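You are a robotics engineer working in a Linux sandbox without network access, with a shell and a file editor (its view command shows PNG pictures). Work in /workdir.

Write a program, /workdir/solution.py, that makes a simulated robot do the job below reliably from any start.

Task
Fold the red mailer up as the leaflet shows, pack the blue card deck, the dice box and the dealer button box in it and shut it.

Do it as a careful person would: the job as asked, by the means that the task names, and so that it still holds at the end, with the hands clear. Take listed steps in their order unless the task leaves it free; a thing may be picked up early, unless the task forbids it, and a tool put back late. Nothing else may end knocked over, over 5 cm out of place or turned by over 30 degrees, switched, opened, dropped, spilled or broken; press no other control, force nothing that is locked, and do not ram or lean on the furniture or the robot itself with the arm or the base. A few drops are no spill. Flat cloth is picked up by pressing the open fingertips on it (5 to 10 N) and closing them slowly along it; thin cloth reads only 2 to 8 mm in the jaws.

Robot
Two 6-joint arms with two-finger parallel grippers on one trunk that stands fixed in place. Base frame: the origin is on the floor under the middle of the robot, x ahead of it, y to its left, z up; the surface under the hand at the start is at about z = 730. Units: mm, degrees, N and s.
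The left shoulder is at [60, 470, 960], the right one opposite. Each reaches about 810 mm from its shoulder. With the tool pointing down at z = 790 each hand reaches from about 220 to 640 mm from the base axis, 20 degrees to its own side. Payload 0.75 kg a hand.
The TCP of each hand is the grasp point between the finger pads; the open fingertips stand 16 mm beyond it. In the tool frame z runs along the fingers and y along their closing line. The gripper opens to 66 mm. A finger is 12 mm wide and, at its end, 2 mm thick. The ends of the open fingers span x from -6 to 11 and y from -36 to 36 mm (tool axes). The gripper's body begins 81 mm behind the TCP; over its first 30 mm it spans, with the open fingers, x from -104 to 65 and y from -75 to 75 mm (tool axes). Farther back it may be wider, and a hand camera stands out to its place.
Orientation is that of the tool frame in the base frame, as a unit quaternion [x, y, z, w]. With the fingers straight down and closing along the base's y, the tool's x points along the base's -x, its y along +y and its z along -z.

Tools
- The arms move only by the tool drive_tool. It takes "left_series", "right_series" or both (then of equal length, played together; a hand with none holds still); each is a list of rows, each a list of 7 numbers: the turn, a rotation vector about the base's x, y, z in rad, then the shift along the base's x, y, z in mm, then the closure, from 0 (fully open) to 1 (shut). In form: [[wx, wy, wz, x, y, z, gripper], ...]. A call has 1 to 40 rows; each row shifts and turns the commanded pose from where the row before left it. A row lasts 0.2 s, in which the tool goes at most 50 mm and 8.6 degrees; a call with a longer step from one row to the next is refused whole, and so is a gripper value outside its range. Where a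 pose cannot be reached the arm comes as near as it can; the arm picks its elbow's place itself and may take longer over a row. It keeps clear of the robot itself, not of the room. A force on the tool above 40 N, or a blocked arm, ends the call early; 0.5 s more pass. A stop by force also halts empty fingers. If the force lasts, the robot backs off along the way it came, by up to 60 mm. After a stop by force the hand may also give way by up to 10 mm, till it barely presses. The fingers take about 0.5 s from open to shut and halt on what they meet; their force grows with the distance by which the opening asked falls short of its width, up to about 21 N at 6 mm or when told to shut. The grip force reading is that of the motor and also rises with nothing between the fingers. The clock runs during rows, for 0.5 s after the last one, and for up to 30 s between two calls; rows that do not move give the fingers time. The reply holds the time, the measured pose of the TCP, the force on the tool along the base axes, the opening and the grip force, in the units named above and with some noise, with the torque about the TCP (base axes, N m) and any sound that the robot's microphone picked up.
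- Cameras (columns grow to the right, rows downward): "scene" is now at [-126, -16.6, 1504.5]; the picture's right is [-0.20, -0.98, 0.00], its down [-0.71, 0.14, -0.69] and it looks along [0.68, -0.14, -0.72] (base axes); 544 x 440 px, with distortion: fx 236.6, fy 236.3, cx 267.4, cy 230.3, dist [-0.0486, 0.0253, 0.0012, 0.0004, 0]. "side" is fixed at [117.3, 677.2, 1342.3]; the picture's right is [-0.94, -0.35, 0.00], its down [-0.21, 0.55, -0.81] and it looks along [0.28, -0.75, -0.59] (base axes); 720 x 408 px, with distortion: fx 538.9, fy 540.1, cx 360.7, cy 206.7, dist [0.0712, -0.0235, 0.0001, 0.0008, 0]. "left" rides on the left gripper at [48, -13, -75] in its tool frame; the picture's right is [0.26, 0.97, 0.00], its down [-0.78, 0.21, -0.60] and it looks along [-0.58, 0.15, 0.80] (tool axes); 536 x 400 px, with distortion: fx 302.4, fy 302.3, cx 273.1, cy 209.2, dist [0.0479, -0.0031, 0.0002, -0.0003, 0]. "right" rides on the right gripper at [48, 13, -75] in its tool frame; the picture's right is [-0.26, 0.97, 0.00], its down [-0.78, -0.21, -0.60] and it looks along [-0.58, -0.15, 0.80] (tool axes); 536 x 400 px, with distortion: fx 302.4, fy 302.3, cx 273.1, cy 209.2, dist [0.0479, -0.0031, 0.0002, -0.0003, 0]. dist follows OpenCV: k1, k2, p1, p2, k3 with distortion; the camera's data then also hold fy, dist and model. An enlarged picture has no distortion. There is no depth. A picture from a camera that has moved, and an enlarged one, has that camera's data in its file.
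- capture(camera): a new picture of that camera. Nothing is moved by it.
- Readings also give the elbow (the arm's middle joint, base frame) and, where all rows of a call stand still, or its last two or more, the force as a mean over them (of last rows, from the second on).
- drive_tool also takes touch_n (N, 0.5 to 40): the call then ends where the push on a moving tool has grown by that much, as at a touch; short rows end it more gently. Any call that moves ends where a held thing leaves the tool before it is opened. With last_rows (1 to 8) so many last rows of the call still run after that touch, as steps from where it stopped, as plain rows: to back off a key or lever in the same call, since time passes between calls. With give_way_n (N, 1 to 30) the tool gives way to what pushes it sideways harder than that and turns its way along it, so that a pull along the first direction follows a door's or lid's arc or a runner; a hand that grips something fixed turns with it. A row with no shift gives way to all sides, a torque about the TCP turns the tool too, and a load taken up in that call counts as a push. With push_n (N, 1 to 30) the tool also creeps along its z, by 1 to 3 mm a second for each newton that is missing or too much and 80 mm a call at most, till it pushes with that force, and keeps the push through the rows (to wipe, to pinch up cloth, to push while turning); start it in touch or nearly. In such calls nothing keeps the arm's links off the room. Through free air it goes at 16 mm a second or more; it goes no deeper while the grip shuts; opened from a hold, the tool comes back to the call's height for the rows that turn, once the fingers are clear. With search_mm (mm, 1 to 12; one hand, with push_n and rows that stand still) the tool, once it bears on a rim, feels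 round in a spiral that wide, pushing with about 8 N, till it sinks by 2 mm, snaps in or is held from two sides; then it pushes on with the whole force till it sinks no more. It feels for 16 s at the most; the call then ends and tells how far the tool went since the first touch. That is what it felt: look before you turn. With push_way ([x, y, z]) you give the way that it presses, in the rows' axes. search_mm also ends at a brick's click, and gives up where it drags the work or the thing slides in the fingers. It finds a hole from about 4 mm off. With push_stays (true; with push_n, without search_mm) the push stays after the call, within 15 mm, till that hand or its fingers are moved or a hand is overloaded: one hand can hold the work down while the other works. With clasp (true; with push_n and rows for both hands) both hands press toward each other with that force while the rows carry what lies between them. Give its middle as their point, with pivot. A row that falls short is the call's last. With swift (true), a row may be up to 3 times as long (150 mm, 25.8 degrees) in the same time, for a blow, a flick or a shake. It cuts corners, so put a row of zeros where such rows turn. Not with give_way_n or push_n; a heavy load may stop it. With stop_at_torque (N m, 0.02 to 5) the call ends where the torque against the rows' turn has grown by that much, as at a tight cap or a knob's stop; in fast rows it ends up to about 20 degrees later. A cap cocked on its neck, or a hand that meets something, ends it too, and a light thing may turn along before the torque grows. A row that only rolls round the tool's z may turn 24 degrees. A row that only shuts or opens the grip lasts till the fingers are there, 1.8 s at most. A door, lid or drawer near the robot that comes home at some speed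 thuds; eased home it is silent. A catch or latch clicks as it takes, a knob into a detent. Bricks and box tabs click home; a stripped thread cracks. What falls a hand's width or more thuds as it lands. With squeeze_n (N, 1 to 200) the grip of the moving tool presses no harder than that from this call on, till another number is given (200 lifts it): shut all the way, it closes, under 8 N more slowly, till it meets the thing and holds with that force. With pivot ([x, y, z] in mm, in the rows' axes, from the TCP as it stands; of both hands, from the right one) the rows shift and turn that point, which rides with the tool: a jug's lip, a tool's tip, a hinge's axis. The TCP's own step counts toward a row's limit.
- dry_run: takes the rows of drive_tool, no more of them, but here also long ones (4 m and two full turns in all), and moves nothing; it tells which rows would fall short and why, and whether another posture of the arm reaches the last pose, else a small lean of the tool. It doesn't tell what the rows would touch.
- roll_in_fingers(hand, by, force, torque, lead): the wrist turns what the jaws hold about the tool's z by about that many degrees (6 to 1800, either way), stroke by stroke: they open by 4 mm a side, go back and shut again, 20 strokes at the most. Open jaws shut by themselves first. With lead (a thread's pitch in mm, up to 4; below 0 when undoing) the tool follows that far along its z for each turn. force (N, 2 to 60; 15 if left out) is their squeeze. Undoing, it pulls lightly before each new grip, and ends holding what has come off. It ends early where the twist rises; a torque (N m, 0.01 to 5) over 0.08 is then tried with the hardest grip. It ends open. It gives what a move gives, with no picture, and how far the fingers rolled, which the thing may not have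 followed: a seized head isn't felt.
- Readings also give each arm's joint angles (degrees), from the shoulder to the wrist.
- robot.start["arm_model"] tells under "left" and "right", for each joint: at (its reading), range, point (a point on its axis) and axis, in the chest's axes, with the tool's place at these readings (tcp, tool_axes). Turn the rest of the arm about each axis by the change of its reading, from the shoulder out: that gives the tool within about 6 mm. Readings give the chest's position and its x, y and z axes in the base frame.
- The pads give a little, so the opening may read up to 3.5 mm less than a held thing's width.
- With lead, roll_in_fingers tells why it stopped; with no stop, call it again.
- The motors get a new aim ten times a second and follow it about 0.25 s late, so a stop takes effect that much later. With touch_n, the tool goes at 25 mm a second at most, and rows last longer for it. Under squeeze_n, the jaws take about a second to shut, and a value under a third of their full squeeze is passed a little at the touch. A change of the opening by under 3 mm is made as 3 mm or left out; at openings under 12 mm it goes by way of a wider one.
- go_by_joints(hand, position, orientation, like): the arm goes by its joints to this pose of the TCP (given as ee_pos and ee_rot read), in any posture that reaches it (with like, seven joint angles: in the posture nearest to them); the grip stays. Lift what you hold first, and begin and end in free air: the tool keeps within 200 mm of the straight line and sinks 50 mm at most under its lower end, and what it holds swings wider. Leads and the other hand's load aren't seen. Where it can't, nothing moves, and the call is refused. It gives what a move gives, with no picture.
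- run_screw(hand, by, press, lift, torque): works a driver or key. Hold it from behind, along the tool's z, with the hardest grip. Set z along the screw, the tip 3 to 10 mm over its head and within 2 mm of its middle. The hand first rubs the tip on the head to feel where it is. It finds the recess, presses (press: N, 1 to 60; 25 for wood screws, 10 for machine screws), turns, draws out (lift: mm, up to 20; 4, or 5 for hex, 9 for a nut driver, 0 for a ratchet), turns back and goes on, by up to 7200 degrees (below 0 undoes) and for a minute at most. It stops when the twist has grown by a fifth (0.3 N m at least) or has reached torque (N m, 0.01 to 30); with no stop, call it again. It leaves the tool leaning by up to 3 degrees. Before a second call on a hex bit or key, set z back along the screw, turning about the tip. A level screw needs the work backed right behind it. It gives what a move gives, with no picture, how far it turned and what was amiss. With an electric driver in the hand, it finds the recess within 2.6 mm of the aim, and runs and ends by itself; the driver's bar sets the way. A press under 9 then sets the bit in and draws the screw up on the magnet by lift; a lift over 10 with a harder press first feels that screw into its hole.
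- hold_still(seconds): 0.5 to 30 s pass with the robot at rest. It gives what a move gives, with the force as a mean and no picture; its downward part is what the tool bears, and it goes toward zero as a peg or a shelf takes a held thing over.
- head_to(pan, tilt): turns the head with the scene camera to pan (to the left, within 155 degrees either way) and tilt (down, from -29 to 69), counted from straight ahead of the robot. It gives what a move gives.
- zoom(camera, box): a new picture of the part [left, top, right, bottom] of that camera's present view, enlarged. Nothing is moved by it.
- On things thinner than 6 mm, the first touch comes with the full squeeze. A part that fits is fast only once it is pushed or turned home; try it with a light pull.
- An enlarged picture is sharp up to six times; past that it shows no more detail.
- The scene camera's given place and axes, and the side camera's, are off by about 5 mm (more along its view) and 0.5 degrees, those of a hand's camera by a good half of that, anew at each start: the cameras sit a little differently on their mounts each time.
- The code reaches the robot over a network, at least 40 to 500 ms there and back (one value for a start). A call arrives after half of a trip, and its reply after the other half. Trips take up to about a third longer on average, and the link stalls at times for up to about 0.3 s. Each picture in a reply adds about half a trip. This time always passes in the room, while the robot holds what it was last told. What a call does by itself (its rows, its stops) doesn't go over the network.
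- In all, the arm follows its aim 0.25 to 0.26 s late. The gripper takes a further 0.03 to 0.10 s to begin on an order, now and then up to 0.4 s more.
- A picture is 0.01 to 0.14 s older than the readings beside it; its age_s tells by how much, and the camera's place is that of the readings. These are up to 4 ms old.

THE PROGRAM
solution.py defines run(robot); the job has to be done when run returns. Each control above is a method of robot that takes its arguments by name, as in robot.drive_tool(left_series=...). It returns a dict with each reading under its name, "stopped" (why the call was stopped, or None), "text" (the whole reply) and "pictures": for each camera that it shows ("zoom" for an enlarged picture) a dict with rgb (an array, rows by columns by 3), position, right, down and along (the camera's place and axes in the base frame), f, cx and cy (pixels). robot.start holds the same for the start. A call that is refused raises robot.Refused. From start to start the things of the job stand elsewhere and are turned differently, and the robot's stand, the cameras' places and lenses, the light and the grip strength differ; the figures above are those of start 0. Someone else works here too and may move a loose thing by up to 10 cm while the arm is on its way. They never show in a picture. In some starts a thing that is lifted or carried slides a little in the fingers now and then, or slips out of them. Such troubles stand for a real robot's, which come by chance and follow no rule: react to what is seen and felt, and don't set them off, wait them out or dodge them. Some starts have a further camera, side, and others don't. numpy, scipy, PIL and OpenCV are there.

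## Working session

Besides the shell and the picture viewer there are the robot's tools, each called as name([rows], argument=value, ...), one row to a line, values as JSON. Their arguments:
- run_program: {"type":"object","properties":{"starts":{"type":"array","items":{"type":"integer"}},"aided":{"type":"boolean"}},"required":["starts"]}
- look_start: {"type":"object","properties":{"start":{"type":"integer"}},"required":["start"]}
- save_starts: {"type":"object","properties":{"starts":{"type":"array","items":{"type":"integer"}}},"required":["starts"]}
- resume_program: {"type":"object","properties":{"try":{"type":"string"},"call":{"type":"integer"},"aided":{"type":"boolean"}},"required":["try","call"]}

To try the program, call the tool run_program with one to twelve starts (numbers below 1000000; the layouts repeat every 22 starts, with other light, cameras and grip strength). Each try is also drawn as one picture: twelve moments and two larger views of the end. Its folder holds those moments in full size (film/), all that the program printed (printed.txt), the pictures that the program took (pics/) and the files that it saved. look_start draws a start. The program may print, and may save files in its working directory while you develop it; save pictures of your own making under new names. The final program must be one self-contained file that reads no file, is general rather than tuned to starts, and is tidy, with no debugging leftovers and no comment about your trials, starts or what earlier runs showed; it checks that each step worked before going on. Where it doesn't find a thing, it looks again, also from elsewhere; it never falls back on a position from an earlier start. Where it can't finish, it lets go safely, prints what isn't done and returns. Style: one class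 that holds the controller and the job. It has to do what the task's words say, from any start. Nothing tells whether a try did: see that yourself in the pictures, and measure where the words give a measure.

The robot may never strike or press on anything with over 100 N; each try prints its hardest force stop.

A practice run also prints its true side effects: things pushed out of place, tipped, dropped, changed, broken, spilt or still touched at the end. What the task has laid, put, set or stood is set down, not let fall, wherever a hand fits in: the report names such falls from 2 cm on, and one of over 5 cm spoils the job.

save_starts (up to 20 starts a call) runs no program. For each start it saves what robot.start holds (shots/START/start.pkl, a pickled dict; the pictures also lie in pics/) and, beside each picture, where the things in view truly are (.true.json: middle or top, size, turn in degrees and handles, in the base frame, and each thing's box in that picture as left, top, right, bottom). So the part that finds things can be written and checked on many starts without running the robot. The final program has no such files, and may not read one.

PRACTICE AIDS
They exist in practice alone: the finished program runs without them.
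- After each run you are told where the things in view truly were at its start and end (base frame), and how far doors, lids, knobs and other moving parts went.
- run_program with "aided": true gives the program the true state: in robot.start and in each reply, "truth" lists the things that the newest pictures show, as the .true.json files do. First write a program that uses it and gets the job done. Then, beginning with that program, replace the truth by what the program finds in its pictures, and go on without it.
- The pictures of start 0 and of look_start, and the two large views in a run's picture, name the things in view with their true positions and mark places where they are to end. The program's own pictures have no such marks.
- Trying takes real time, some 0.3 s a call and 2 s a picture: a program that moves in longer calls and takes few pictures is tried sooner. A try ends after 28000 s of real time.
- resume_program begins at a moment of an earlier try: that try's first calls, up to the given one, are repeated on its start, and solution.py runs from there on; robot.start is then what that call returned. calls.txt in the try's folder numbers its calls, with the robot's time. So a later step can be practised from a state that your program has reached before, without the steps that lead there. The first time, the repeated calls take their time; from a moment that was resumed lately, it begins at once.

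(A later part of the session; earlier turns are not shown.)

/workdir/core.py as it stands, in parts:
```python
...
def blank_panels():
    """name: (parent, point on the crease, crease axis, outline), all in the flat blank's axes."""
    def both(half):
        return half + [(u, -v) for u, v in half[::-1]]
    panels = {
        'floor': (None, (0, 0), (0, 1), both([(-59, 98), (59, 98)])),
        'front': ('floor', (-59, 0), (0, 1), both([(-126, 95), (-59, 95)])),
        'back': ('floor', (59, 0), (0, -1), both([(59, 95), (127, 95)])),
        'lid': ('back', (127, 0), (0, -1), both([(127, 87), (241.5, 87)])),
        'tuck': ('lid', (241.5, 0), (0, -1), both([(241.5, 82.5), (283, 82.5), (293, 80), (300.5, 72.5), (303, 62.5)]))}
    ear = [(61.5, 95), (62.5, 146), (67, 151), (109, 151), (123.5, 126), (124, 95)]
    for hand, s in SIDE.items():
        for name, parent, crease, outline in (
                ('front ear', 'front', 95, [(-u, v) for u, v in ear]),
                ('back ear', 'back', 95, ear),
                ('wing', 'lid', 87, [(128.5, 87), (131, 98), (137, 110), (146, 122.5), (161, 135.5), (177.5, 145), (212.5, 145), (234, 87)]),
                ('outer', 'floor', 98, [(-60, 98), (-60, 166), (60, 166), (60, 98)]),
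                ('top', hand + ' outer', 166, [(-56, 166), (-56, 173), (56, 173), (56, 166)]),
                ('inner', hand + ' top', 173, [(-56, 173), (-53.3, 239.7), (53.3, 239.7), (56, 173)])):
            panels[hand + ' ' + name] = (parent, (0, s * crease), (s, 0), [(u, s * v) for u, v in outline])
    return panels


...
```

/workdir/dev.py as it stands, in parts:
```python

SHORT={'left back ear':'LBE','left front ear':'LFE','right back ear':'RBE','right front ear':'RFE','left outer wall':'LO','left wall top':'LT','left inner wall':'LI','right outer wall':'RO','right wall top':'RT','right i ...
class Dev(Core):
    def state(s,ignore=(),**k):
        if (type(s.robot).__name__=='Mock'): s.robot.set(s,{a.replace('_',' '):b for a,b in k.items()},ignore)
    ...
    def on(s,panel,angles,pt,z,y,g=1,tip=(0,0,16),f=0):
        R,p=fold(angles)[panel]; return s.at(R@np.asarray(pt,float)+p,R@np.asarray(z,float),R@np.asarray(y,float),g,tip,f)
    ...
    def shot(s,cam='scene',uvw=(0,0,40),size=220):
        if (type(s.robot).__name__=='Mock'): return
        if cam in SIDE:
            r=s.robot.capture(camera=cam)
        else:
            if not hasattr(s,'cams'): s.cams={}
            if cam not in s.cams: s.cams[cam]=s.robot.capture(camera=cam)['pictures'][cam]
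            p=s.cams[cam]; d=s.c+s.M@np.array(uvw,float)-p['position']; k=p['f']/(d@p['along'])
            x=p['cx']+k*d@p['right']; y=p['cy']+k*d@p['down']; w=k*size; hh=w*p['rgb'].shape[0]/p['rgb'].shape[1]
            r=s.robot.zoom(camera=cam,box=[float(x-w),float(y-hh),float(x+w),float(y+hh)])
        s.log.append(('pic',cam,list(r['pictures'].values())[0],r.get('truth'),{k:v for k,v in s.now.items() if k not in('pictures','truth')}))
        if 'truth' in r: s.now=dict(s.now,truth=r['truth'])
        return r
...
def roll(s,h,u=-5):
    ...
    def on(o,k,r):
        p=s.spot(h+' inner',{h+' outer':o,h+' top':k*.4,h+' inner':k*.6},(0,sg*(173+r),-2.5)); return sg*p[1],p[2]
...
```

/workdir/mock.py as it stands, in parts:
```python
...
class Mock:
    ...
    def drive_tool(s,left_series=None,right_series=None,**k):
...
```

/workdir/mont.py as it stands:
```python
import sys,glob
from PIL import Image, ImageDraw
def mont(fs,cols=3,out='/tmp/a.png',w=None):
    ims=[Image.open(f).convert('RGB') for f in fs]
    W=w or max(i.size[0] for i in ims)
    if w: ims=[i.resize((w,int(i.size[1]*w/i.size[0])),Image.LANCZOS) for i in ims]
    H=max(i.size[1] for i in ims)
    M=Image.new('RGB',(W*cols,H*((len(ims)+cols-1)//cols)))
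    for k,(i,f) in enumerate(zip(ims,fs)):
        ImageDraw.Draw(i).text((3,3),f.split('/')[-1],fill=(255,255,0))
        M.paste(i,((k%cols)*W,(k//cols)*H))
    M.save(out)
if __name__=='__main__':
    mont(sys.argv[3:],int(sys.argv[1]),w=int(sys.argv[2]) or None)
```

View /tmp/a.png

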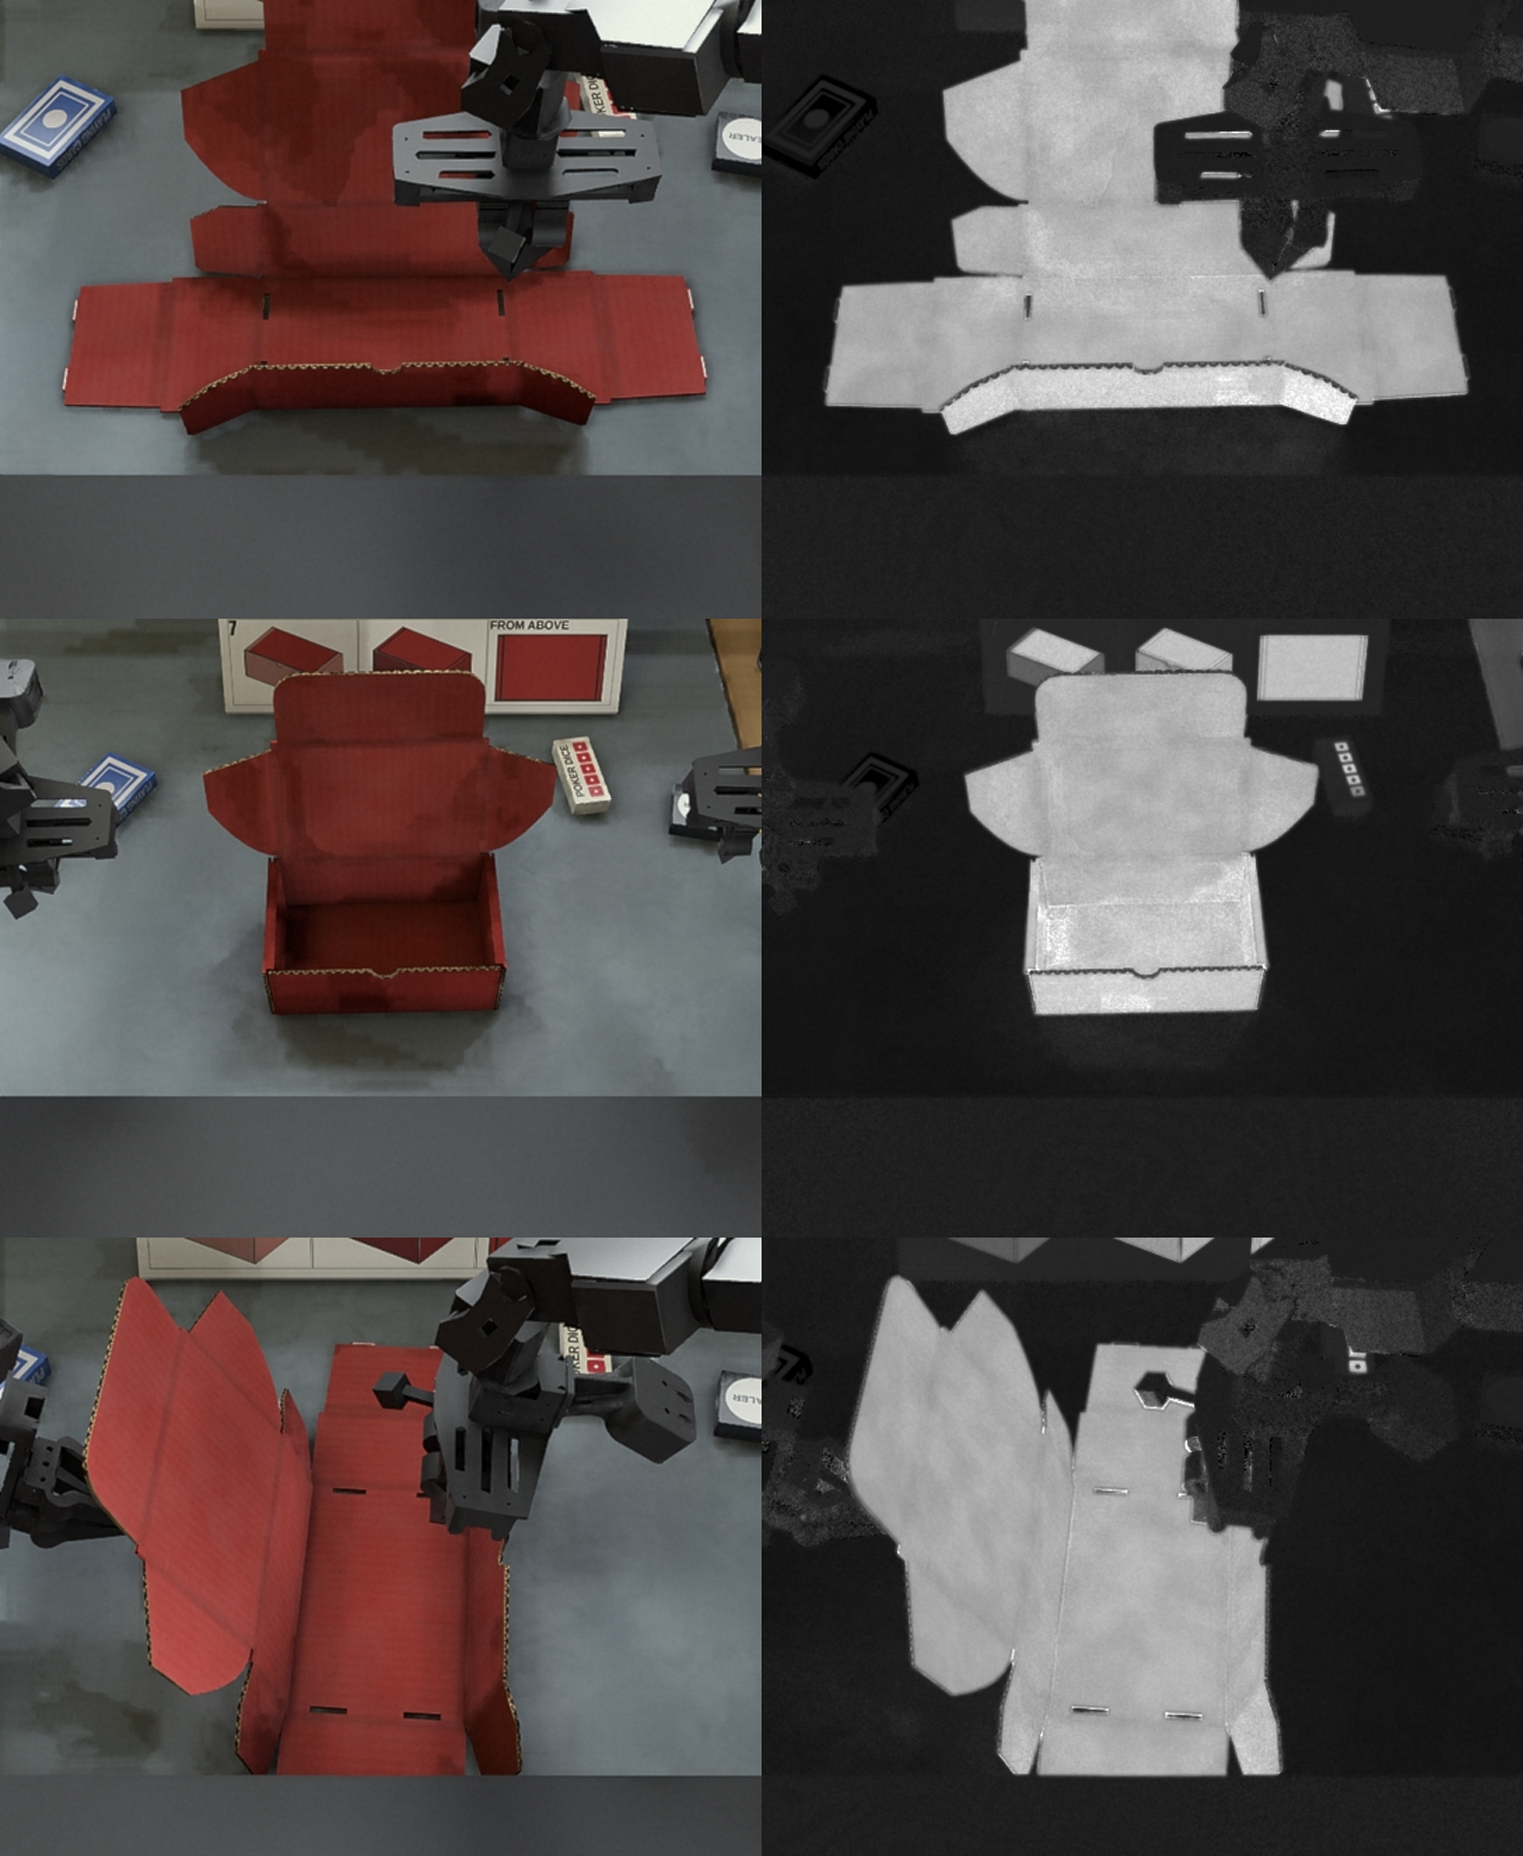

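```bash
mkdir -p /workdir/src /workdir/old && cd /workdir && mv e[0-9]*.py lib0.py old/ && cat > src/a_head.py <<'E'
"""Folds the red mailer, packs the three things into it and shuts it.

Lengths are in mm, forces in N. The mailer's own axes have their origin under the middle of its floor:
u runs toward the lid, v to the left and w up. A waypoint is (position, orientation, closure, force).
"""
import cv2
import numpy as np
from scipy.ndimage import map_coordinates
from scipy.optimize import least_squares
from scipy.spatial.transform import Rotation

SIDE = {'left': 1, 'right': -1}
OTHER = {'left': 'right', 'right': 'left'}
TABLE = 730.0
UP = np.array([0.0, 0.0, 1.0])

# The arm: link lengths, and per joint its friction band, its sag under weight and its give under a push.
UPPER, UPPER_BEND, FORE, HAND = np.hypot(300, 60), np.arctan2(60, 300), 300.0, 199.75
PLAY = np.radians([0.29, 0.63, 0.38, 0.12, 0.12, 0.27])
SAG = np.radians([0, 0.21, 0.15, 1.1, 0.3, 0])
GIVE = 1 / np.array([100.0, 265, 300, 100, 80, 20])
OPENING, TIP = 66.0, 16.0
PLATE_EDGE = [(183, -900, 810), (183, 900, 810), (0, 900, 810), (0, -900, 810)]


def unit(v):
    v = np.asarray(v, float)
    return v / np.linalg.norm(v)


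def turn(vector):
    return cv2.Rodrigues(np.asarray(vector, float))[0]


def turn_of(matrix):
    return Rotation.from_matrix(matrix).as_rotvec()


def rot_x(a):
    c, s = np.cos(a), np.sin(a)
    return np.array([[1, 0, 0], [0, c, -s], [0, s, c]])


def rot_y(a):
    c, s = np.cos(a), np.sin(a)
    return np.array([[c, 0, s], [0, 1, 0], [-s, 0, c]])


def rot_z(a):
    c, s = np.cos(a), np.sin(a)
    return np.array([[c, -s, 0], [s, c, 0], [0, 0, 1]])


def frame(z, y):
    """The tool's orientation with its fingers along z, closing as nearly along y as may be."""
    z = unit(z)
    y = unit(np.asarray(y, float) - z * np.dot(y, z))
    return np.column_stack([np.cross(y, z), y, z])


def lean(tilt, toward):
    """The direction that leans from straight down by `tilt` degrees toward the bearing `toward`."""
    t, a = np.radians([tilt, toward])
    return np.array([np.sin(t) * np.cos(a), np.sin(t) * np.sin(a), -np.cos(t)])


def wrap(angle, period=360):
    return (angle + period / 2) % period - period / 2


def chain(hand, q):
    """The TCP, the tool's orientation, and a point on and the direction of each joint's axis."""
    s = -SIDE[hand]
    shoulder_turn = rot_z(s * q[0])
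    fore_turn = shoulder_turn @ rot_y(q[1] + q[2])
    wrist_turn = fore_turn @ rot_z(s * q[3])
    R = wrist_turn @ rot_y(q[4]) @ rot_z(s * q[5])
    shoulder = np.array([60.0, -470.0 * s, 960.0])
    elbow = shoulder + (shoulder_turn @ rot_y(q[1] + UPPER_BEND))[:, 2] * UPPER
    wrist = elbow + fore_turn[:, 2] * FORE
    axes = [s * UP, shoulder_turn[:, 1], shoulder_turn[:, 1], s * fore_turn[:, 2], wrist_turn[:, 1], s * R[:, 2]]
    return wrist + R[:, 2] * HAND, R, np.array([shoulder, shoulder, elbow, wrist, wrist, wrist]), np.array(axes)


def forward(hand, q):
    return chain(hand, q)[:2]


def inverse(hand, p, R):
    s = -SIDE[hand]
    w = p - R[:, 2] * HAND - [60.0, -470.0 * s, 960.0]
    heading, out = np.arctan2(w[1], w[0]), np.hypot(w[0], w[1])
    bend = np.arccos(np.clip((w @ w - UPPER ** 2 - FORE ** 2) / (2 * UPPER * FORE), -1, 1))
    slant = np.arctan2(out, w[2]) - np.arctan2(FORE * np.sin(bend), UPPER + FORE * np.cos(bend))
    M = (rot_z(heading) @ rot_y(slant + bend)).T @ R
    return np.array([s * heading, slant - UPPER_BEND, bend + UPPER_BEND, s * np.arctan2(M[1, 2], M[0, 2]),
                     np.arccos(np.clip(M[2, 2], -1, 1)), s * np.arctan2(M[2, 1], -M[2, 0])])


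def weight_torque(hand, q):
    """The torque (N m) of the arm's own weight at each joint."""
    p, R, at, axes = chain(hand, q)
    torque = np.zeros(6)
    for centre, mass, n in (((at[1] + at[2]) / 2, 0.9, 2), ((at[2] + at[3]) / 2, 0.7, 3),
                            (p + R @ [-15, 0, -110], 0.7, 6)):
        arm = centre - at[:n]
        torque[:n] += (axes[:n, 0] * arm[:, 1] - axes[:n, 1] * arm[:, 0]) * mass * 9.81e-3
    return torque


def bent(hand, q, errors):
    """The tool's true pose at the joint readings q. Errors: six offsets, six flexes, the shoulder's shift."""
    p, R = forward(hand, q + errors[:6] - errors[6:12] * weight_torque(hand, q))
    return p + errors[12:15], R


def blank_panels():
    """name: (parent, point on the crease, crease axis, outline), all in the flat blank's axes."""
    def both(half):
        return half + [(u, -v) for u, v in half[::-1]]
    panels = {
        'floor': (None, (0, 0), (0, 1), both([(-59, 98), (59, 98)])),
        'front': ('floor', (-59, 0), (0, 1), both([(-116, 0), (-119, 8), (-126, 12), (-126, 95), (-59, 95)])),
        'back': ('floor', (59, 0), (0, -1), both([(59, 95), (127, 95)])),
        'lid': ('back', (127, 0), (0, -1), both([(127, 87), (241.5, 87)])),
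        'tuck': ('lid', (241.5, 0), (0, -1), both([(241.5, 82.5), (283, 82.5), (293, 80), (300.5, 72.5), (303, 62.5)]))}
    ear = [(61.5, 95), (62.5, 146), (67, 151), (109, 151), (123.5, 126), (124, 95)]
    wing = [(128.5, 87), (131, 98), (137, 110), (146, 122.5), (161, 135.5), (177.5, 145), (212.5, 145), (234, 87)]
    for hand, s in SIDE.items():
        for name, parent, crease, outline in (
                ('front ear', 'front', 95, [(-u, v) for u, v in ear]),
                ('back ear', 'back', 95, ear),
                ('wing', 'lid', 87, wing),
                ('outer', 'floor', 98.3, [(-60, 98), (-60, 166.3), (60, 166.3), (60, 98)]),
                ('top', hand + ' outer', 166.3, [(-56, 166.3), (-56, 173.1), (56, 173.1), (56, 166.3)]),
                ('inner', hand + ' top', 173.1, [(-56, 173.1), (-53.3, 239.7), (53.3, 239.7), (56, 173.1)])):
            panels[hand + ' ' + name] = (parent, (0, s * crease), (s, 0), [(u, s * v) for u, v in outline])
    return panels


PANELS = blank_panels()
CREASES = list(PANELS)[1:]
CARD = 3.0


def fold(angles):
    """Each panel's turn and shift in the mailer's axes, for crease angles in degrees."""
    placed = {}
    for name, (parent, point, axis, _) in PANELS.items():
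        R0, p0 = placed[parent] if parent else (np.eye(3), UP * CARD / 2)
        R = turn(np.radians(angles.get(name, 0)) * np.array([*axis, 0.0]))
        point = np.array([*point, 0.0])
        placed[name] = R0 @ R, p0 + R0 @ (point - R @ point)
    return placed


def spot(panel, angles, point):
    R, p = fold(angles)[panel]
    return R @ np.asarray(point, float) + p


def outline_samples(pitch=4.0):
    """Short pieces of all outlines: their panel, middle, half length, outward normal and if they show the flutes."""
    pieces = []
    for k, (name, (_, _, _, outline)) in enumerate(PANELS.items()):
        corners = np.array(outline, 'f4')
        sense = np.sign(cv2.contourArea(corners, True))
        for a, b in zip(corners, np.roll(corners, -1, 0)):
            n = int(np.ceil(np.linalg.norm(b - a) / pitch))
            for t in (np.arange(n) + 0.5) / n:
                middle, out = a + (b - a) * t, sense * unit([b[1] - a[1], a[0] - b[0]])
                beyond = tuple(map(float, middle + out))
                crease = any(cv2.pointPolygonTest(np.array(p[3], 'f4'), beyond, False) > 0 for p in PANELS.values())
                pieces.append((k, [*middle, 0], [*(b - a) / n / 2, 0], [*out, 0], not crease and abs(out[0]) > 0.6))
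    return [np.array(column) for column in zip(*pieces)]


def panel_tables():
    """A raster of each panel's area in the flat blank, and which creases carry which panel."""
    areas, carried = np.zeros((len(PANELS), 640, 640), 'u1'), np.zeros((len(PANELS), len(CREASES)))
    for k, name in enumerate(PANELS):
        cv2.fillPoly(areas[k], [np.round(np.array(PANELS[name][3]) + 320).astype('i4')], 1)
        while name != 'floor':
            carried[k, CREASES.index(name)] = 1
            name = PANELS[name][0]
    return areas, carried


EDGE_OF, EDGE_AT, EDGE_HALF, EDGE_OUT, EDGE_FLUTED = outline_samples()
AREAS, CARRIED = panel_tables()


def placed_panels(state):
    """All panels' turns and shifts in the base frame. A state is x, y, heading and the crease angles."""
    M = rot_z(np.radians(state[2]))
    turns, shifts = zip(*fold(dict(zip(CREASES, state[3:]))).values())
    return M @ np.array(turns), np.array(shifts) @ M.T + [state[0], state[1], TABLE]


def project(view, points):
    d = (np.asarray(points, float) - view['place']) @ view['axes'].T
    return view['centre'] + view['f'] * d[..., :2] / np.maximum(d[..., 2:], 5)


def shifted(view, by):
    """The view with its camera shifted by by[:3] and turned by by[3:]."""
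    return dict(view, place=view['place'] + by[:3], axes=view['axes'] @ turn(by[3:]).T)


def overhead(view, middle, size, pitch, angle=0.0):
    """The view redrawn as from straight above: the level plane round `middle` at `pitch` mm a pixel."""
    c, s = np.cos(np.radians(angle)), np.sin(np.radians(angle))
    size = tuple(int(side / pitch) for side in size)
    plan = dict(place=view['place'], axes=np.array([[c, s, 0], [s, -c, 0], [0, 0, -1]]), centre=np.zeros(2),
                f=(view['place'][2] - middle[2]) / pitch)
    plan['centre'] = (np.array(size) - 1) / 2 - project(plan, middle)
    to_plan, to_view = (np.array([[v['f'], 0, v['centre'][0]], [0, v['f'], v['centre'][1]], [0, 0, 1]]) @ v['axes']
                        for v in (plan, view))
    for key in ('rgb', 'card', 'clear'):
        plan[key] = cv2.warpPerspective(view[key], to_plan @ np.linalg.inv(to_view), size)
    return plan


def on_level(view, pixel, z):
    ray = np.array([*(np.asarray(pixel) - view['centre']) / view['f'], 1]) @ view['axes']
    return view['place'] + ray * (z - view['place'][2]) / ray[2]


def draw_mailer(view, state, fine=2):
    """The card as the view would show it (1 red, 0 not), with its edge pieces and which of them are in sight."""
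    turns, shifts = placed_panels(state)
    height, width = view['clear'].shape
    image = np.zeros((height * fine, width * fine), 'u1')

    def pixels(points):
        return np.round((np.clip(project(view, points), -2000, 2000) * fine + (fine - 1) / 2) * 16).astype('i4')

    for R, p, (_, _, _, outline) in zip(turns, shifts, PANELS.values()):
        middle = np.array(outline) @ R[:, :2].T + p
        upper, lower = pixels(middle + R[:, 2] * CARD / 2), pixels(middle - R[:, 2] * CARD / 2)
        rims = np.stack([upper, np.roll(upper, 1, 0), np.roll(lower, 1, 0), lower], 1)
        for polygon in (upper, lower, *rims):
            cv2.fillPoly(image, [polygon], 255, shift=4)
    at, half, out = (np.einsum('nij,nj->ni', turns[EDGE_OF], v) for v in (EDGE_AT, EDGE_HALF, EDGE_OUT))
    at += shifts[EDGE_OF]
    ray = at - view['place']
    seen = ray @ view['axes'][2] > 30
    for k, (R, p) in enumerate(zip(turns, shifts)):
        reach = ((p - view['place']) @ R[:, 2]) / (ray @ R[:, 2] + 1e-9)
        hit = np.clip((view['place'] + ray * reach[:, None] - p) @ R[:, :2] + 320.5, 0, 639).astype(int)
        seen &= ~((reach > 0) & ((1 - reach) * np.linalg.norm(ray, axis=1) > 3) & (AREAS[k, hit[:, 1], hit[:, 0]] > 0))
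    cut = seen & EDGE_FLUTED & ((ray * out).sum(1) < 0)
    across = turns[EDGE_OF, :, 2] * CARD * 0.4
    corners = np.stack([at + half + across, at - half + across, at - half - across, at + half - across], 1)
    cv2.fillPoly(image, list(pixels(corners[cut])), 80, shift=4)
    return cv2.resize(image, (width, height), interpolation=cv2.INTER_AREA).astype('f4') / 255, at, half, seen


def blur(image, sigma):
    return cv2.GaussianBlur(image, (0, 0), sigma)


def match_edges(view, state, scale, reach):
    """Slides the drawn edges across the picture: the pieces that were found, where, and their normals."""
    drawn, at, half, seen = draw_mailer(view, state)
    pieces = np.nonzero(seen)[0]
    middle = project(view, at[pieces])
    normal = (project(view, at[pieces] + half[pieces]) - middle)[:, ::-1] * [1, -1]
    normal /= np.linalg.norm(normal, axis=1, keepdims=True) + 1e-9
    n = int(reach / scale * 2)

    def profile(image, count):
        along = middle[:, None] + normal[:, None] * (np.arange(-count, count + 1) * scale / 2)[:, None]
        return map_coordinates(image, [along[..., 1], along[..., 0]], order=1)

    pattern = profile(blur(drawn, 0.8 * scale), 8)
    shown, clear = (np.lib.stride_tricks.sliding_window_view(profile(image, n + 8), 17, axis=1)
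                    for image in (blur(view['card'], 0.5 * scale), view['clear']))
    cost = (clear * (shown - pattern[:, None]) ** 2).mean(2) + (1 - clear.mean(2)) * pattern.var(1)[:, None] * 0.8
    rows = np.arange(len(pieces))
    best = (cost + pattern.var(1)[:, None] * 0.3 * np.linspace(-1, 1, 2 * n + 1) ** 2).argmin(1)
    inner = np.clip(best, 1, 2 * n - 1)
    before, here, after = (cost[rows, inner + k] for k in (-1, 0, 1))
    offset = (inner - n + np.clip((before - after) / (2 * (before - 2 * here + after) + 1e-9), -1, 1)) * scale / 2
    centred = np.abs(np.diff(pattern[:, 4:13], axis=1)).sum(1) > 0.3
    usable = centred & (clear[rows, best].min(1) > 0.9) & (clear[:, n, 8] > 0.5)
    found = usable & (best == inner) & (here < 0.7 * pattern.var(1))
    return pieces[found], (middle + normal * offset[:, None])[found], normal[found], usable.sum()


def edge_misses(view, state, pieces, targets, normals):
    """How far the pieces lie from their matches, and how that changes with the state and with the camera."""
    turns, shifts = placed_panels(state)
    at = np.einsum('nij,nj->ni', turns[EDGE_OF[pieces]], EDGE_AT[pieces]) + shifts[EDGE_OF[pieces]]
    d = (at - view['place']) @ view['axes'].T
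    pull = np.c_[normals, -(normals * d[:, :2]).sum(1) / d[:, 2]] * (view['f'] / d[:, 2:]) @ view['axes']
    hinge = np.array([R @ [*p[1], 0] for R, p in zip(turns, PANELS.values())]) + shifts
    axis = np.array([R @ [*p[2], 0] for R, p in zip(turns, PANELS.values())])
    swing = np.einsum('nki,ni->nk', np.cross(axis[1:], at[:, None] - hinge[1:]), pull) * CARRIED[EDGE_OF[pieces]]
    by_state = np.c_[pull[:, :2], np.radians(np.c_[np.cross(at - shifts[0], pull)[:, 2], swing])]
    by_camera = -np.c_[pull, np.cross(at - view['place'], pull)]
    return ((project(view, at) - targets) * normals).sum(1), by_state, by_camera


def fit_mailer(views, state, spread, passes, expected=None):
    """Fits the state, and each camera's error, to the views; `spread` is how far each value may be expected to stray.

    Gives the state, the cameras' errors, their joint covariance, and the number and share of the edges that fit."""
    n = len(state)
    prior = np.r_[state if expected is None else expected, np.zeros(6 * len(views))]
    stiffness = np.diag(1 / np.concatenate([spread, *(view['spread'] for view in views)]) ** 2)
    x = np.r_[state, prior[n:]]
    for scale, reach in passes:
        matches = [match_edges(shifted(view, x[n + 6 * k:][:6]), x[:n], scale, reach) for k, view in enumerate(views)]
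        for width in (reach / 2, reach / 4, reach / 6, reach / 6):
            normal, gradient, good = stiffness.copy(), stiffness @ (x - prior), 0
            for k, (view, match) in enumerate(zip(views, matches)):
                miss, by_state, by_camera = edge_misses(shifted(view, x[n + 6 * k:][:6]), x[:n], *match[:3])
                slope = np.zeros((len(miss), len(x)))
                slope[:, :n], slope[:, n + 6 * k:n + 6 * k + 6] = by_state, by_camera
                weight = 0.4 / scale ** 2 / (1 + (miss / (1.5 * width)) ** 2) ** 2
                normal += slope.T * weight @ slope
                gradient += slope.T @ (weight * miss)
                good += int((np.abs(miss) < 1.5).sum())
            x = x - np.linalg.solve(normal, gradient)
    return x[:n], x[n:].reshape(-1, 6), np.linalg.inv(normal), good, good / max(1, sum(m[3] for m in matches))


def mismatch(views, state):
    """How much of the views the drawn card gets wrong, in mm² at the mailer."""
    total = 0.0
    for view in views:
        wrong = blur((draw_mailer(view, state, 1)[0] - view['card']) * view['clear'], 1.2) ** 2
        total += wrong.sum() * (np.linalg.norm(view['place'] - [*state[:2], TABLE]) / view['f']) ** 2
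    return total


def search_mailer(view, state, headings):
    """The place and heading at which the mailer, folded as in `state`, covers the most card and the least else."""
    plan = overhead(view, np.array([330.0, 0.0, TABLE]), (1100, 1500), 4)
    evidence = (2 * plan['card'] - 1) * plan['clear']
    best = (-np.inf, state)
    for heading in headings:
        trial = np.r_[330.0, 0.0, heading, state[3:]]
        drawn = draw_mailer(plan, trial, 1)[0]
        x, y, w, h = cv2.boundingRect((drawn > 0).astype('u1'))
        _, score, _, (i, j) = cv2.minMaxLoc(cv2.matchTemplate(evidence, drawn[y:y + h, x:x + w], cv2.TM_CCORR))
        if score > best[0]:
            best = score, trial + np.r_[4 * (i - x), -4 * (j - y), np.zeros(len(state) - 2)]
    return best[1]


def block(x, y, z):
    return np.array([(a, b, c) for a in np.linspace(*x, 3) for b in np.linspace(*y, 3) for c in np.linspace(*z, 3)])


def hand_parts(hand, opening):
    """Convex pieces that hold the gripper, as points in the tool's axes."""
    finger = np.vstack([block((-7, 11), (-1, 3), (TIP, TIP)), block((-27, 27), (-1, 25), (-80, -42))])
    finger[:, 1] += opening / 2
    return [finger, finger * [1, -1, 1], block((-29, 29), (-76, 76), (-102, -76)),
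            np.vstack([block((-107, -55), (-24, 24), (-130, -82)), block((-30, 0), (-20, 20), (-150, -100))]),
            np.vstack([block((42, 67), (2, 27), (-97, -70)), block((10, 20), (0, 15), (-110, -95))]) * [1, -SIDE[hand], 1],
            block((-42, 32), (-36, 36), (-225, -100))]
E
cat > /tmp/t1.py <<'E'
import sys,time,pickle
exec(open('/workdir/src/a_head.py').read())
np.set_printoptions(precision=1,suppress=True,linewidth=200)
print(len(EDGE_OF),EDGE_FLUTED.sum())
for r in ('020','023','026','027','030','034','043','044','046','048'):
    for l in pickle.load(open(f'/workdir/runs/{r}_start0/log.pkl','rb')):
        if l[0]=='pic': print(r,{k:v for k,v in l[2].items() if k!='rgb'}, len(l[3] or []))
    if r=='023': break
E
python /tmp/t1.py; python - <<'E'
import pickle,numpy as np
np.set_printoptions(precision=0,suppress=True,linewidth=200)
for l in pickle.load(open('/workdir/runs/004_start0/log.pkl','rb')):
    if l[0]=='cap': print(l[1],np.array(l[4][l[1]+'_ee_pos']),np.delete(l[4][l[1]+'_joint angles'],2))
E
```

```text
1552 438
020 {'position': array([-136.3,    0.1, 1488.8]), 'right': array([ 0., -1.,  0.]), 'down': array([-0.8, -0. , -0.5]), 'along': array([ 0.5,  0. , -0.8]), 'f': 705.6, 'cx': 290.5, 'cy': 248.0, 'age_s': 0.027} 16
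020 {'position': array([-136.9,   -0.2, 1488.8]), 'right': array([ 0., -1., -0.]), 'down': array([-0.8, -0. , -0.5]), 'along': array([ 0.5,  0. , -0.8]), 'f': 706.6, 'cx': 292.1, 'cy': 248.8, 'age_s': 0.025} 16
023 {'position': array([-136.9,    0.2, 1488.8]), 'right': array([ 0., -1.,  0.]), 'down': array([-0.8, -0. , -0.5]), 'along': array([ 0.5,  0. , -0.8]), 'f': 1172.2, 'cx': 281.7, 'cy': 264.1, 'age_s': 0.052} 16Traceback (most recent call last):
  File "<stdin>", line 4, in <module>
KeyError: 'scene_ee_pos'
```

```bash
cd /workdir && cat > src/b_motion.py <<'E'


class Packer:
    """Drives the two arms, keeps track of the mailer and does the job."""

    def __init__(self, robot):
        self.robot = robot
        self.now = robot.start
        self.errors = {h: np.zeros(15) for h in SIDE}
        self.mount = {h: np.zeros(6) for h in SIDE}
        self.scene_error = np.zeros(6)
        self.press = {h: np.zeros(3) for h in SIDE}
        self.grip = {h: 1 - self.width(h) / OPENING for h in SIDE}
        self.command, self.aim, self.wish, self.way = {}, {}, {}, {}
        for h in SIDE:
            self.resync(h)
        self.scene = None
        self.state = np.zeros(3 + len(CREASES))
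        self.things = {}
        self.packed = []
        self.clicks = 0

    # ---- Moving the arms

    def joints(self, hand):
        return np.radians(np.delete(self.now[hand + '_joint angles'], 2))

    def width(self, hand):
        return self.now[hand + '_gripper_width']

    def pose(self, hand):
        return bent(hand, self.joints(hand), self.errors[hand])

    def resync(self, hand, sagging=True):
        """Takes up the arm's command anew from its readings, as after a stop."""
        q = self.joints(hand)
        self.command[hand] = forward(hand, q + sagging * SAG * weight_torque(hand, q))
        self.aim[hand], self.wish[hand], self.way[hand] = self.pose(hand), q, np.zeros(6)
        self.press[hand] = np.zeros(3)

    def steps(self, hand, path, speed, spin):
        """Cuts a path of waypoints into steps of one row each."""
        (p, R), g, f = self.aim[hand], self.grip[hand], self.press[hand]
        out = []
        for p1, R1, g1, f1 in path:
            g1 = g if g1 is None else g1
            f1 = -f1 * UP if np.isscalar(f1) else np.asarray(f1, float)
            q, q1 = inverse(hand, p, R), inverse(hand, p1, R1)
            w = turn_of(R1 @ R.T)
            by_joints = np.degrees(np.linalg.norm(w)) > 35 or abs(q1[5] - q[5]) > np.pi
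            swing = np.degrees(max(np.linalg.norm(w), by_joints * abs(q1[5] - q[5]) * 1.2))
            n = int(np.ceil(max(np.linalg.norm(p1 - p) / speed, swing / spin, np.linalg.norm(f1 - f) / 5, 1)))
            for k in np.arange(1, n + 1) / n:
                Rk = forward(hand, q + (q1 - q) * k)[1] if by_joints else turn(w * k) @ R
                out.append((p + (p1 - p) * k, Rk, g1, f + (f1 - f) * k))
            p, R, g, f = p1, R1, g1, f1
        return out

    def rows(self, hand, steps):
        """Rows that bring the true tool to the steps, making up for the joints' errors, sag, friction and give."""
        rows, errors = [], self.errors[hand]
        for p, R, g, f in steps:
            q = inverse(hand, p - errors[12:15], R)
            load = weight_torque(hand, q)
            _, _, at, axes = chain(hand, q)
            push = np.cross(axes, p + R[:, 2] * TIP - at) @ f / 1000
            q = q - errors[:6] + errors[6:12] * load
            self.way[hand] = np.clip(self.way[hand] + (q - self.wish[hand]) / np.radians(0.1), -1, 1)
            goal_p, goal_R = forward(hand, q + SAG * load + PLAY * self.way[hand] + GIVE * push)
            last_p, last_R = self.command[hand]
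            w, d = turn_of(goal_R @ last_R.T), goal_p - last_p
            w, d = w / max(1, np.linalg.norm(w) / 0.149), d / max(1, np.linalg.norm(d) / 49.5)
            rows.append([float(x) for x in (*w, *d, np.clip(g, 0, 1))])
            self.command[hand] = last_p + d, turn(w) @ last_R
            self.wish[hand], self.aim[hand], self.grip[hand], self.press[hand] = q, (p, R), g, f
        return rows

    def move(self, paths, speed=25, spin=6, rest=0, **options):
        """Plays a path for each hand in `paths`; false if the robot stopped short."""
        steps = {h: self.steps(h, path, speed, spin) for h, path in paths.items()}
        n = max(len(s) for s in steps.values()) + rest
        for i in range(0, n, 40):
            series = {h + '_series': self.rows(h, (s + s[-1:] * n)[i:min(n, i + 40)]) for h, s in steps.items()}
            try:
                self.now = self.robot.drive_tool(**series, **options)
            except self.robot.Refused:
                for h in steps:
                    self.resync(h)
                return False
            text = self.now['text']
            self.clicks += text.count('click')
            if self.now['stopped'] or 'out of reach' in text:
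                for h in steps:
                    self.resync(h, not self.now['stopped'] or 'held thing' in text)
                return False
        return True

    def learn(self, hand):
        """Folds what the joints missed in free air into the command."""
        miss = np.clip(self.joints(hand) - self.wish[hand], -0.02, 0.02)
        self.command[hand] = forward(hand, inverse(hand, *self.command[hand]) + miss * np.abs(self.way[hand]))
        self.wish[hand] = self.wish[hand] + miss

    def miss(self, hand):
        return self.pose(hand)[0] - self.aim[hand][0]

    def goto(self, paths, tolerance=3.0, tries=2, **options):
        """A move through free air that is corrected till it ends within the tolerance."""
        for _ in range(tries + 1):
            if not self.move(paths, **options):
                return False
            for h in paths:
                self.learn(h)
            paths = {h: [(*self.aim[h], None, 0)] for h in paths if np.linalg.norm(self.miss(h)) > tolerance}
            options = {'rest': 1}
            if not paths:
                break
        return True
E
cat > src/c_see.py <<'E'

    # ---- Seeing

    def robot_pieces(self):
        """Convex clouds of points that hold both arms and the plate that they stand on."""
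        pieces = [np.array(PLATE_EDGE)]
        for h in SIDE:
            p, R = self.pose(h)
            pieces += [part @ R.T + p for part in hand_parts(h, self.width(h))]
            shoulder, _, elbow, wrist = chain(h, self.joints(h))[2][:4]
            for a, b in ((shoulder, elbow), (elbow, wrist)):
                pieces.append(np.vstack([block((-38, 38), (-38, 38), (-38, 38)) + c for c in np.linspace(a, b, 4)]))
        return pieces

    def view(self, camera, picture):
        """A picture without distortion, with its camera's true place, its map of red card and its clear pixels."""
        place, axes = picture['position'], np.array([picture[k] for k in ('right', 'down', 'along')])
        rgb, f, centre = picture['rgb'].astype('f4'), picture['f'], np.array([picture['cx'], picture['cy']])
        clear = np.ones(rgb.shape[:2], 'f4')
        if 'dist' in picture:
            lens, ideal = (np.array([[f, 0, centre[0]], [0, fy, centre[1]], [0, 0, 1]]) for fy in (picture['fy'], f))
            rgb, clear = (cv2.undistort(image, lens, np.asarray(picture['dist']), None, ideal) for image in (rgb, clear))
        if camera in SIDE:
            (read_p, read_R), (p, R) = forward(camera, self.joints(camera)), self.pose(camera)
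            place = p + R @ (read_R.T @ (place - read_p) + self.mount[camera][:3])
            axes = axes @ read_R @ turn(self.mount[camera][3:]).T @ R.T
        view = dict(rgb=rgb, f=f, centre=centre, place=place, axes=axes, spread=np.repeat([1.5, 0.006], 3))
        if camera == 'scene':
            view = shifted(dict(view, spread=np.repeat([0.05, 0.0001], 3)), self.scene_error)
        for piece in self.robot_pieces():
            ahead = piece[(piece - view['place']) @ view['axes'][2] > 12]
            if len(ahead) > 2:
                cv2.fillConvexPoly(clear, cv2.convexHull(np.round(project(view, ahead)).astype('i4')), 0)
        view['clear'] = cv2.erode(clear, np.ones((7, 7), 'u1'))
        redness = (rgb[..., 0] - rgb[..., 1]) / (rgb[..., 0] + rgb[..., 1] + 8)
        shown = redness[view['clear'] > 0.5]
        red, plain = np.median(np.r_[shown[shown > 0.36], 0.5]), np.median(np.r_[shown[shown < 0.1], 0.0])
        view['card'] = np.clip((redness - plain) / (red - plain) * 1.4 - 0.2, 0, 1).astype('f4')
        return view

    def hand_view(self, hand):
        return self.view(hand, self.robot.capture(camera=hand)['pictures'][hand])

    def scene_view(self, points, margin=35):
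        """The head camera's enlarged view of the given points."""
        height, width = self.scene['clear'].shape
        seen = project(self.scene, points)
        size = max(np.ptp(seen, axis=0) / [width, height]) + margin * self.scene['f'] / 450 / height
        half = np.array([width, height]) / 2 * min(size, 1)
        middle = np.clip((seen.min(0) + seen.max(0)) / 2, half, np.array([width, height]) - half)
        box = [float(x) for x in (*middle - half, *middle + half)]
        return self.view('scene', self.robot.zoom(camera='scene', box=box)['pictures']['zoom'])
E
cat > /tmp/t2.py <<'E'
import sys,time,pickle
exec(''.join(open(f'/workdir/src/{f}.py').read() for f in('a_head','b_motion','c_see')))
np.set_printoptions(precision=1,suppress=True,linewidth=200)
K={'back wall':'back','front wall':'front','tuck flap':'tuck'}
def truth_state(T):
    x=np.full(19,np.nan)
    for t in T:
        if t['name']=='red mailer': x[:3]=*t['centre'][:2],t['yaw']+90
        elif 'now' in t:
            n=t['name'][11:]; n=K.get(n,n).replace(' lid wing',' wing').replace(' wall top',' top').replace(' wall','')
            x[3+CREASES.index(n)]=t['now']
    return x
class R: pass
def overlay(v,x,ms=None):
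    im=v['rgb'].clip(0,255).astype('u1')[...,::-1].copy(); im[v['clear']<.5]=im[v['clear']<.5]//2+[40,0,0]
    im=cv2.resize(im,None,fx=2,fy=2,interpolation=cv2.INTER_CUBIC)
    _,at,_,seen=draw_mailer(v,x); pc,tg,nm,_=match_edges(v,x,1,5)
    for p in project(v,at[seen]): cv2.circle(im,tuple(np.round(p*2+.5).astype(int).tolist()),1,(0,255,255),-1)
    for p in tg: cv2.circle(im,tuple(np.round(p*2+.5).astype(int).tolist()),1,(0,255,0),-1)
    return im
if __name__=='__main__':
  ims=[];err=None;last=np.zeros(19); print(CREASES)
  for r in ('020','023','026','027','030','043','044','046','048'):
    for l in pickle.load(open(f'/workdir/runs/{r}_start0/log.pkl','rb')):
        if l[0]!='pic' or l[1]!='scene': continue
        rb=R(); rb.start=l[4]; s=Packer(rb)
        s.errors={'left':np.r_[np.radians([-0.52,-0.57,0.76,1.56,-0.71,0.23,0,.04,-.11,-.29,-.26,.33]),-1.3,2.35,-1.95],'right':np.r_[np.radians([0.89,-0.01,0.54,-2.2,-1.59,-1.43,0,-.03,-.08,-.08,-.19,0]),-2.9,0,-.5]}
        if err is not None: s.scene_error=err
        v=s.view('scene',l[2]); xt=truth_state(l[3]); x=np.where(np.isnan(xt),last,xt); last=x
        if err is None:
            v['spread']=np.repeat([6,.01],3); _,e,C,g,sh=fit_mailer([v],x,np.r_[.3,.3,.3,np.full(16,.1)],[(3,20),(2,10),(1,5),(1,4)]); err=s.scene_error=e[0]; print(err*[1,1,1,57,57,57],g,sh); v=s.view('scene',l[2])
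        t=time.time(); rng=np.random.default_rng(0); x0=x+np.r_[6,-6,2,rng.normal(0,4,16)*(x[3:]!=0)]
        y,e,C,g,sh=fit_mailer([v],x0,np.r_[20,20,8,np.where(x[3:]!=0,8,2)],[(3,20),(2,12),(1,6),(1,4)])
        print(r,'t%.1f'%(time.time()-t),g,'%.2f'%sh,'mis %.0f %.0f'%(mismatch([v],y),mismatch([v],x)),(y-xt)); ims.append(overlay(v,y))
  for i,im in enumerate(ims): cv2.imwrite(f'/tmp/o{i:02d}.png',im)
E
python /tmp/t2.py && python mont.py 3 640 /tmp/o0[0-8].png
```

```text
['front', 'back', 'lid', 'tuck', 'left front ear', 'left back ear', 'left wing', 'left outer', 'left top', 'left inner', 'right front ear', 'right back ear', 'right wing', 'right outer', 'right top', 'right inner']
[-0.6  6.3 -5.6 -0.1 -0.3 -0.3] 306 0.827027027027027
020 t0.1 305 0.80 mis 6341 6378 [-0.  -0.1  0.4 -1.   0.5  0.1 -2.  -2.   nan  1.9  0.   0.   nan -2.5  nan  0.4  0.1  nan  nan]
020 t0.1 279 0.80 mis 11227 11594 [ 0.1  0.5 -0.6 -1.9 -0.2  1.7 -4.9 -2.  -0.8  1.5  0.   nan  nan -2.5 -1.   nan  0.   nan  nan]
023 t0.1 135 0.70 mis 578 830 [ 1.2 -0.  -0.5  3.4 -1.7 -0.5  nan  1.2  7.8  nan -0.   0.   0.  -2.3  0.2  nan -0.3 -0.2  nan]
026 t0.1 191 0.81 mis 2967 3059 [ 0.1  0.2 -0.6  0.7  0.5 -0.2 -2.1  1.7 -0.5  5.2  0.1  nan  nan  3.1  0.2 -1.2  0.   nan  nan]
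026 t0.1 288 0.82 mis 1022 1394 [ 1.2  0.2 -0.5  1.1 -0.2 -1.   3.1  1.   1.1  0.5  0.1  nan  nan -2.5 -0.7 -0.4  nan  nan  nan]
027 t0.1 450 0.91 mis 249 632 [ 1.7 -0.3  0.1 -0.5 -0.9 -0.7 -0.7  nan  nan  nan  nan  nan  0.3 -2.   0.2 -9.3 -1.8 -0.4 -0.4]
027 t0.1 283 0.90 mis 355 629 [ 0.7  0.6 -0.2 -0.3 -0.6  nan  nan  0.3  1.4  nan -1.2  1.   0.2 -1.1  3.7  nan  nan -1.2  0.3]
030 t0.1 132 0.91 mis 122 227 [ 0.6 -0.7  0.1 -0.  -0.5  nan  nan -2.1  1.4  nan  2.3 -2.8  nan -2.5  0.2  nan  0.5  3.  -2.3]
030 t0.1 101 0.86 mis 120 119 [ 0.6 -3.5  0.2  0.3 -0.5  nan  nan -2.1  1.4  nan  0.9 -2.8  nan -2.5  0.2 -9.3  4.7 -2.9 -1.6]
043 t0.1 170 0.88 mis 54 301 [ 1.3  0.9 -0.7  0.2 -0.5  nan  nan -2.1  1.4  5.2  1.6 -2.8 -5.1 -2.5  nan  nan  2.6 -5.  -2.9]
044 t0.1 530 0.91 mis 9900 10106 [ 1.   1.2 -0.9  nan  nan  nan  nan -7.8  1.4  0.1  1.1 -2.8 -5.  -2.5  nan -2.1  1.3 -4.7 -2.3]
044 t0.1 511 0.88 mis 12931 13244 [ 1.   1.1 -0.9  nan  nan  nan  nan -7.8  1.4  0.3  1.3 -3.  -5.1 -2.5  nan -2.6  1.2 -4.7 -2.3]
044 t0.1 498 0.86 mis 13447 13723 [ 1.2  0.3  0.1  nan  nan  nan  nan -7.8  1.4  0.   1.2 -3.1 -5.1 -2.5  nan -2.8  1.2 -4.8 -2.3]
044 t0.1 384 0.88 mis 3107 3424 [ 1.1  0.4  0.2  nan  nan  nan  nan -8.   1.4 -0.3  1.  -2.8 -5.1 -2.5  nan -1.4  0.8 -5.  -2.9]
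046 t0.1 379 0.69 mis 13140 13695 [ 0.6  0.4 -0.5  nan  nan -4.9  nan -8.8  nan  5.2  0.3 -2.8 -5.1 -2.5  nan  2.7  1.4 -5.  -2.9]
048 t0.1 38 0.79 mis 43 91 [ 0.9 -0.   0.2  0.5  1.7  2.6  0.4  nan  nan  5.2  0.8 -2.9 -5.1  nan  nan -9.3 -0.9 -5.  -2.9]
048 t0.1 415 0.89 mis 1573 1800 [ 0.5  0.7 -0.4 -0.2  1.2  1.9  0.4 -5.9  nan  5.2  0.7 -2.9 -5.1 -2.5  nan  nan  1.  -4.2  nan]
```

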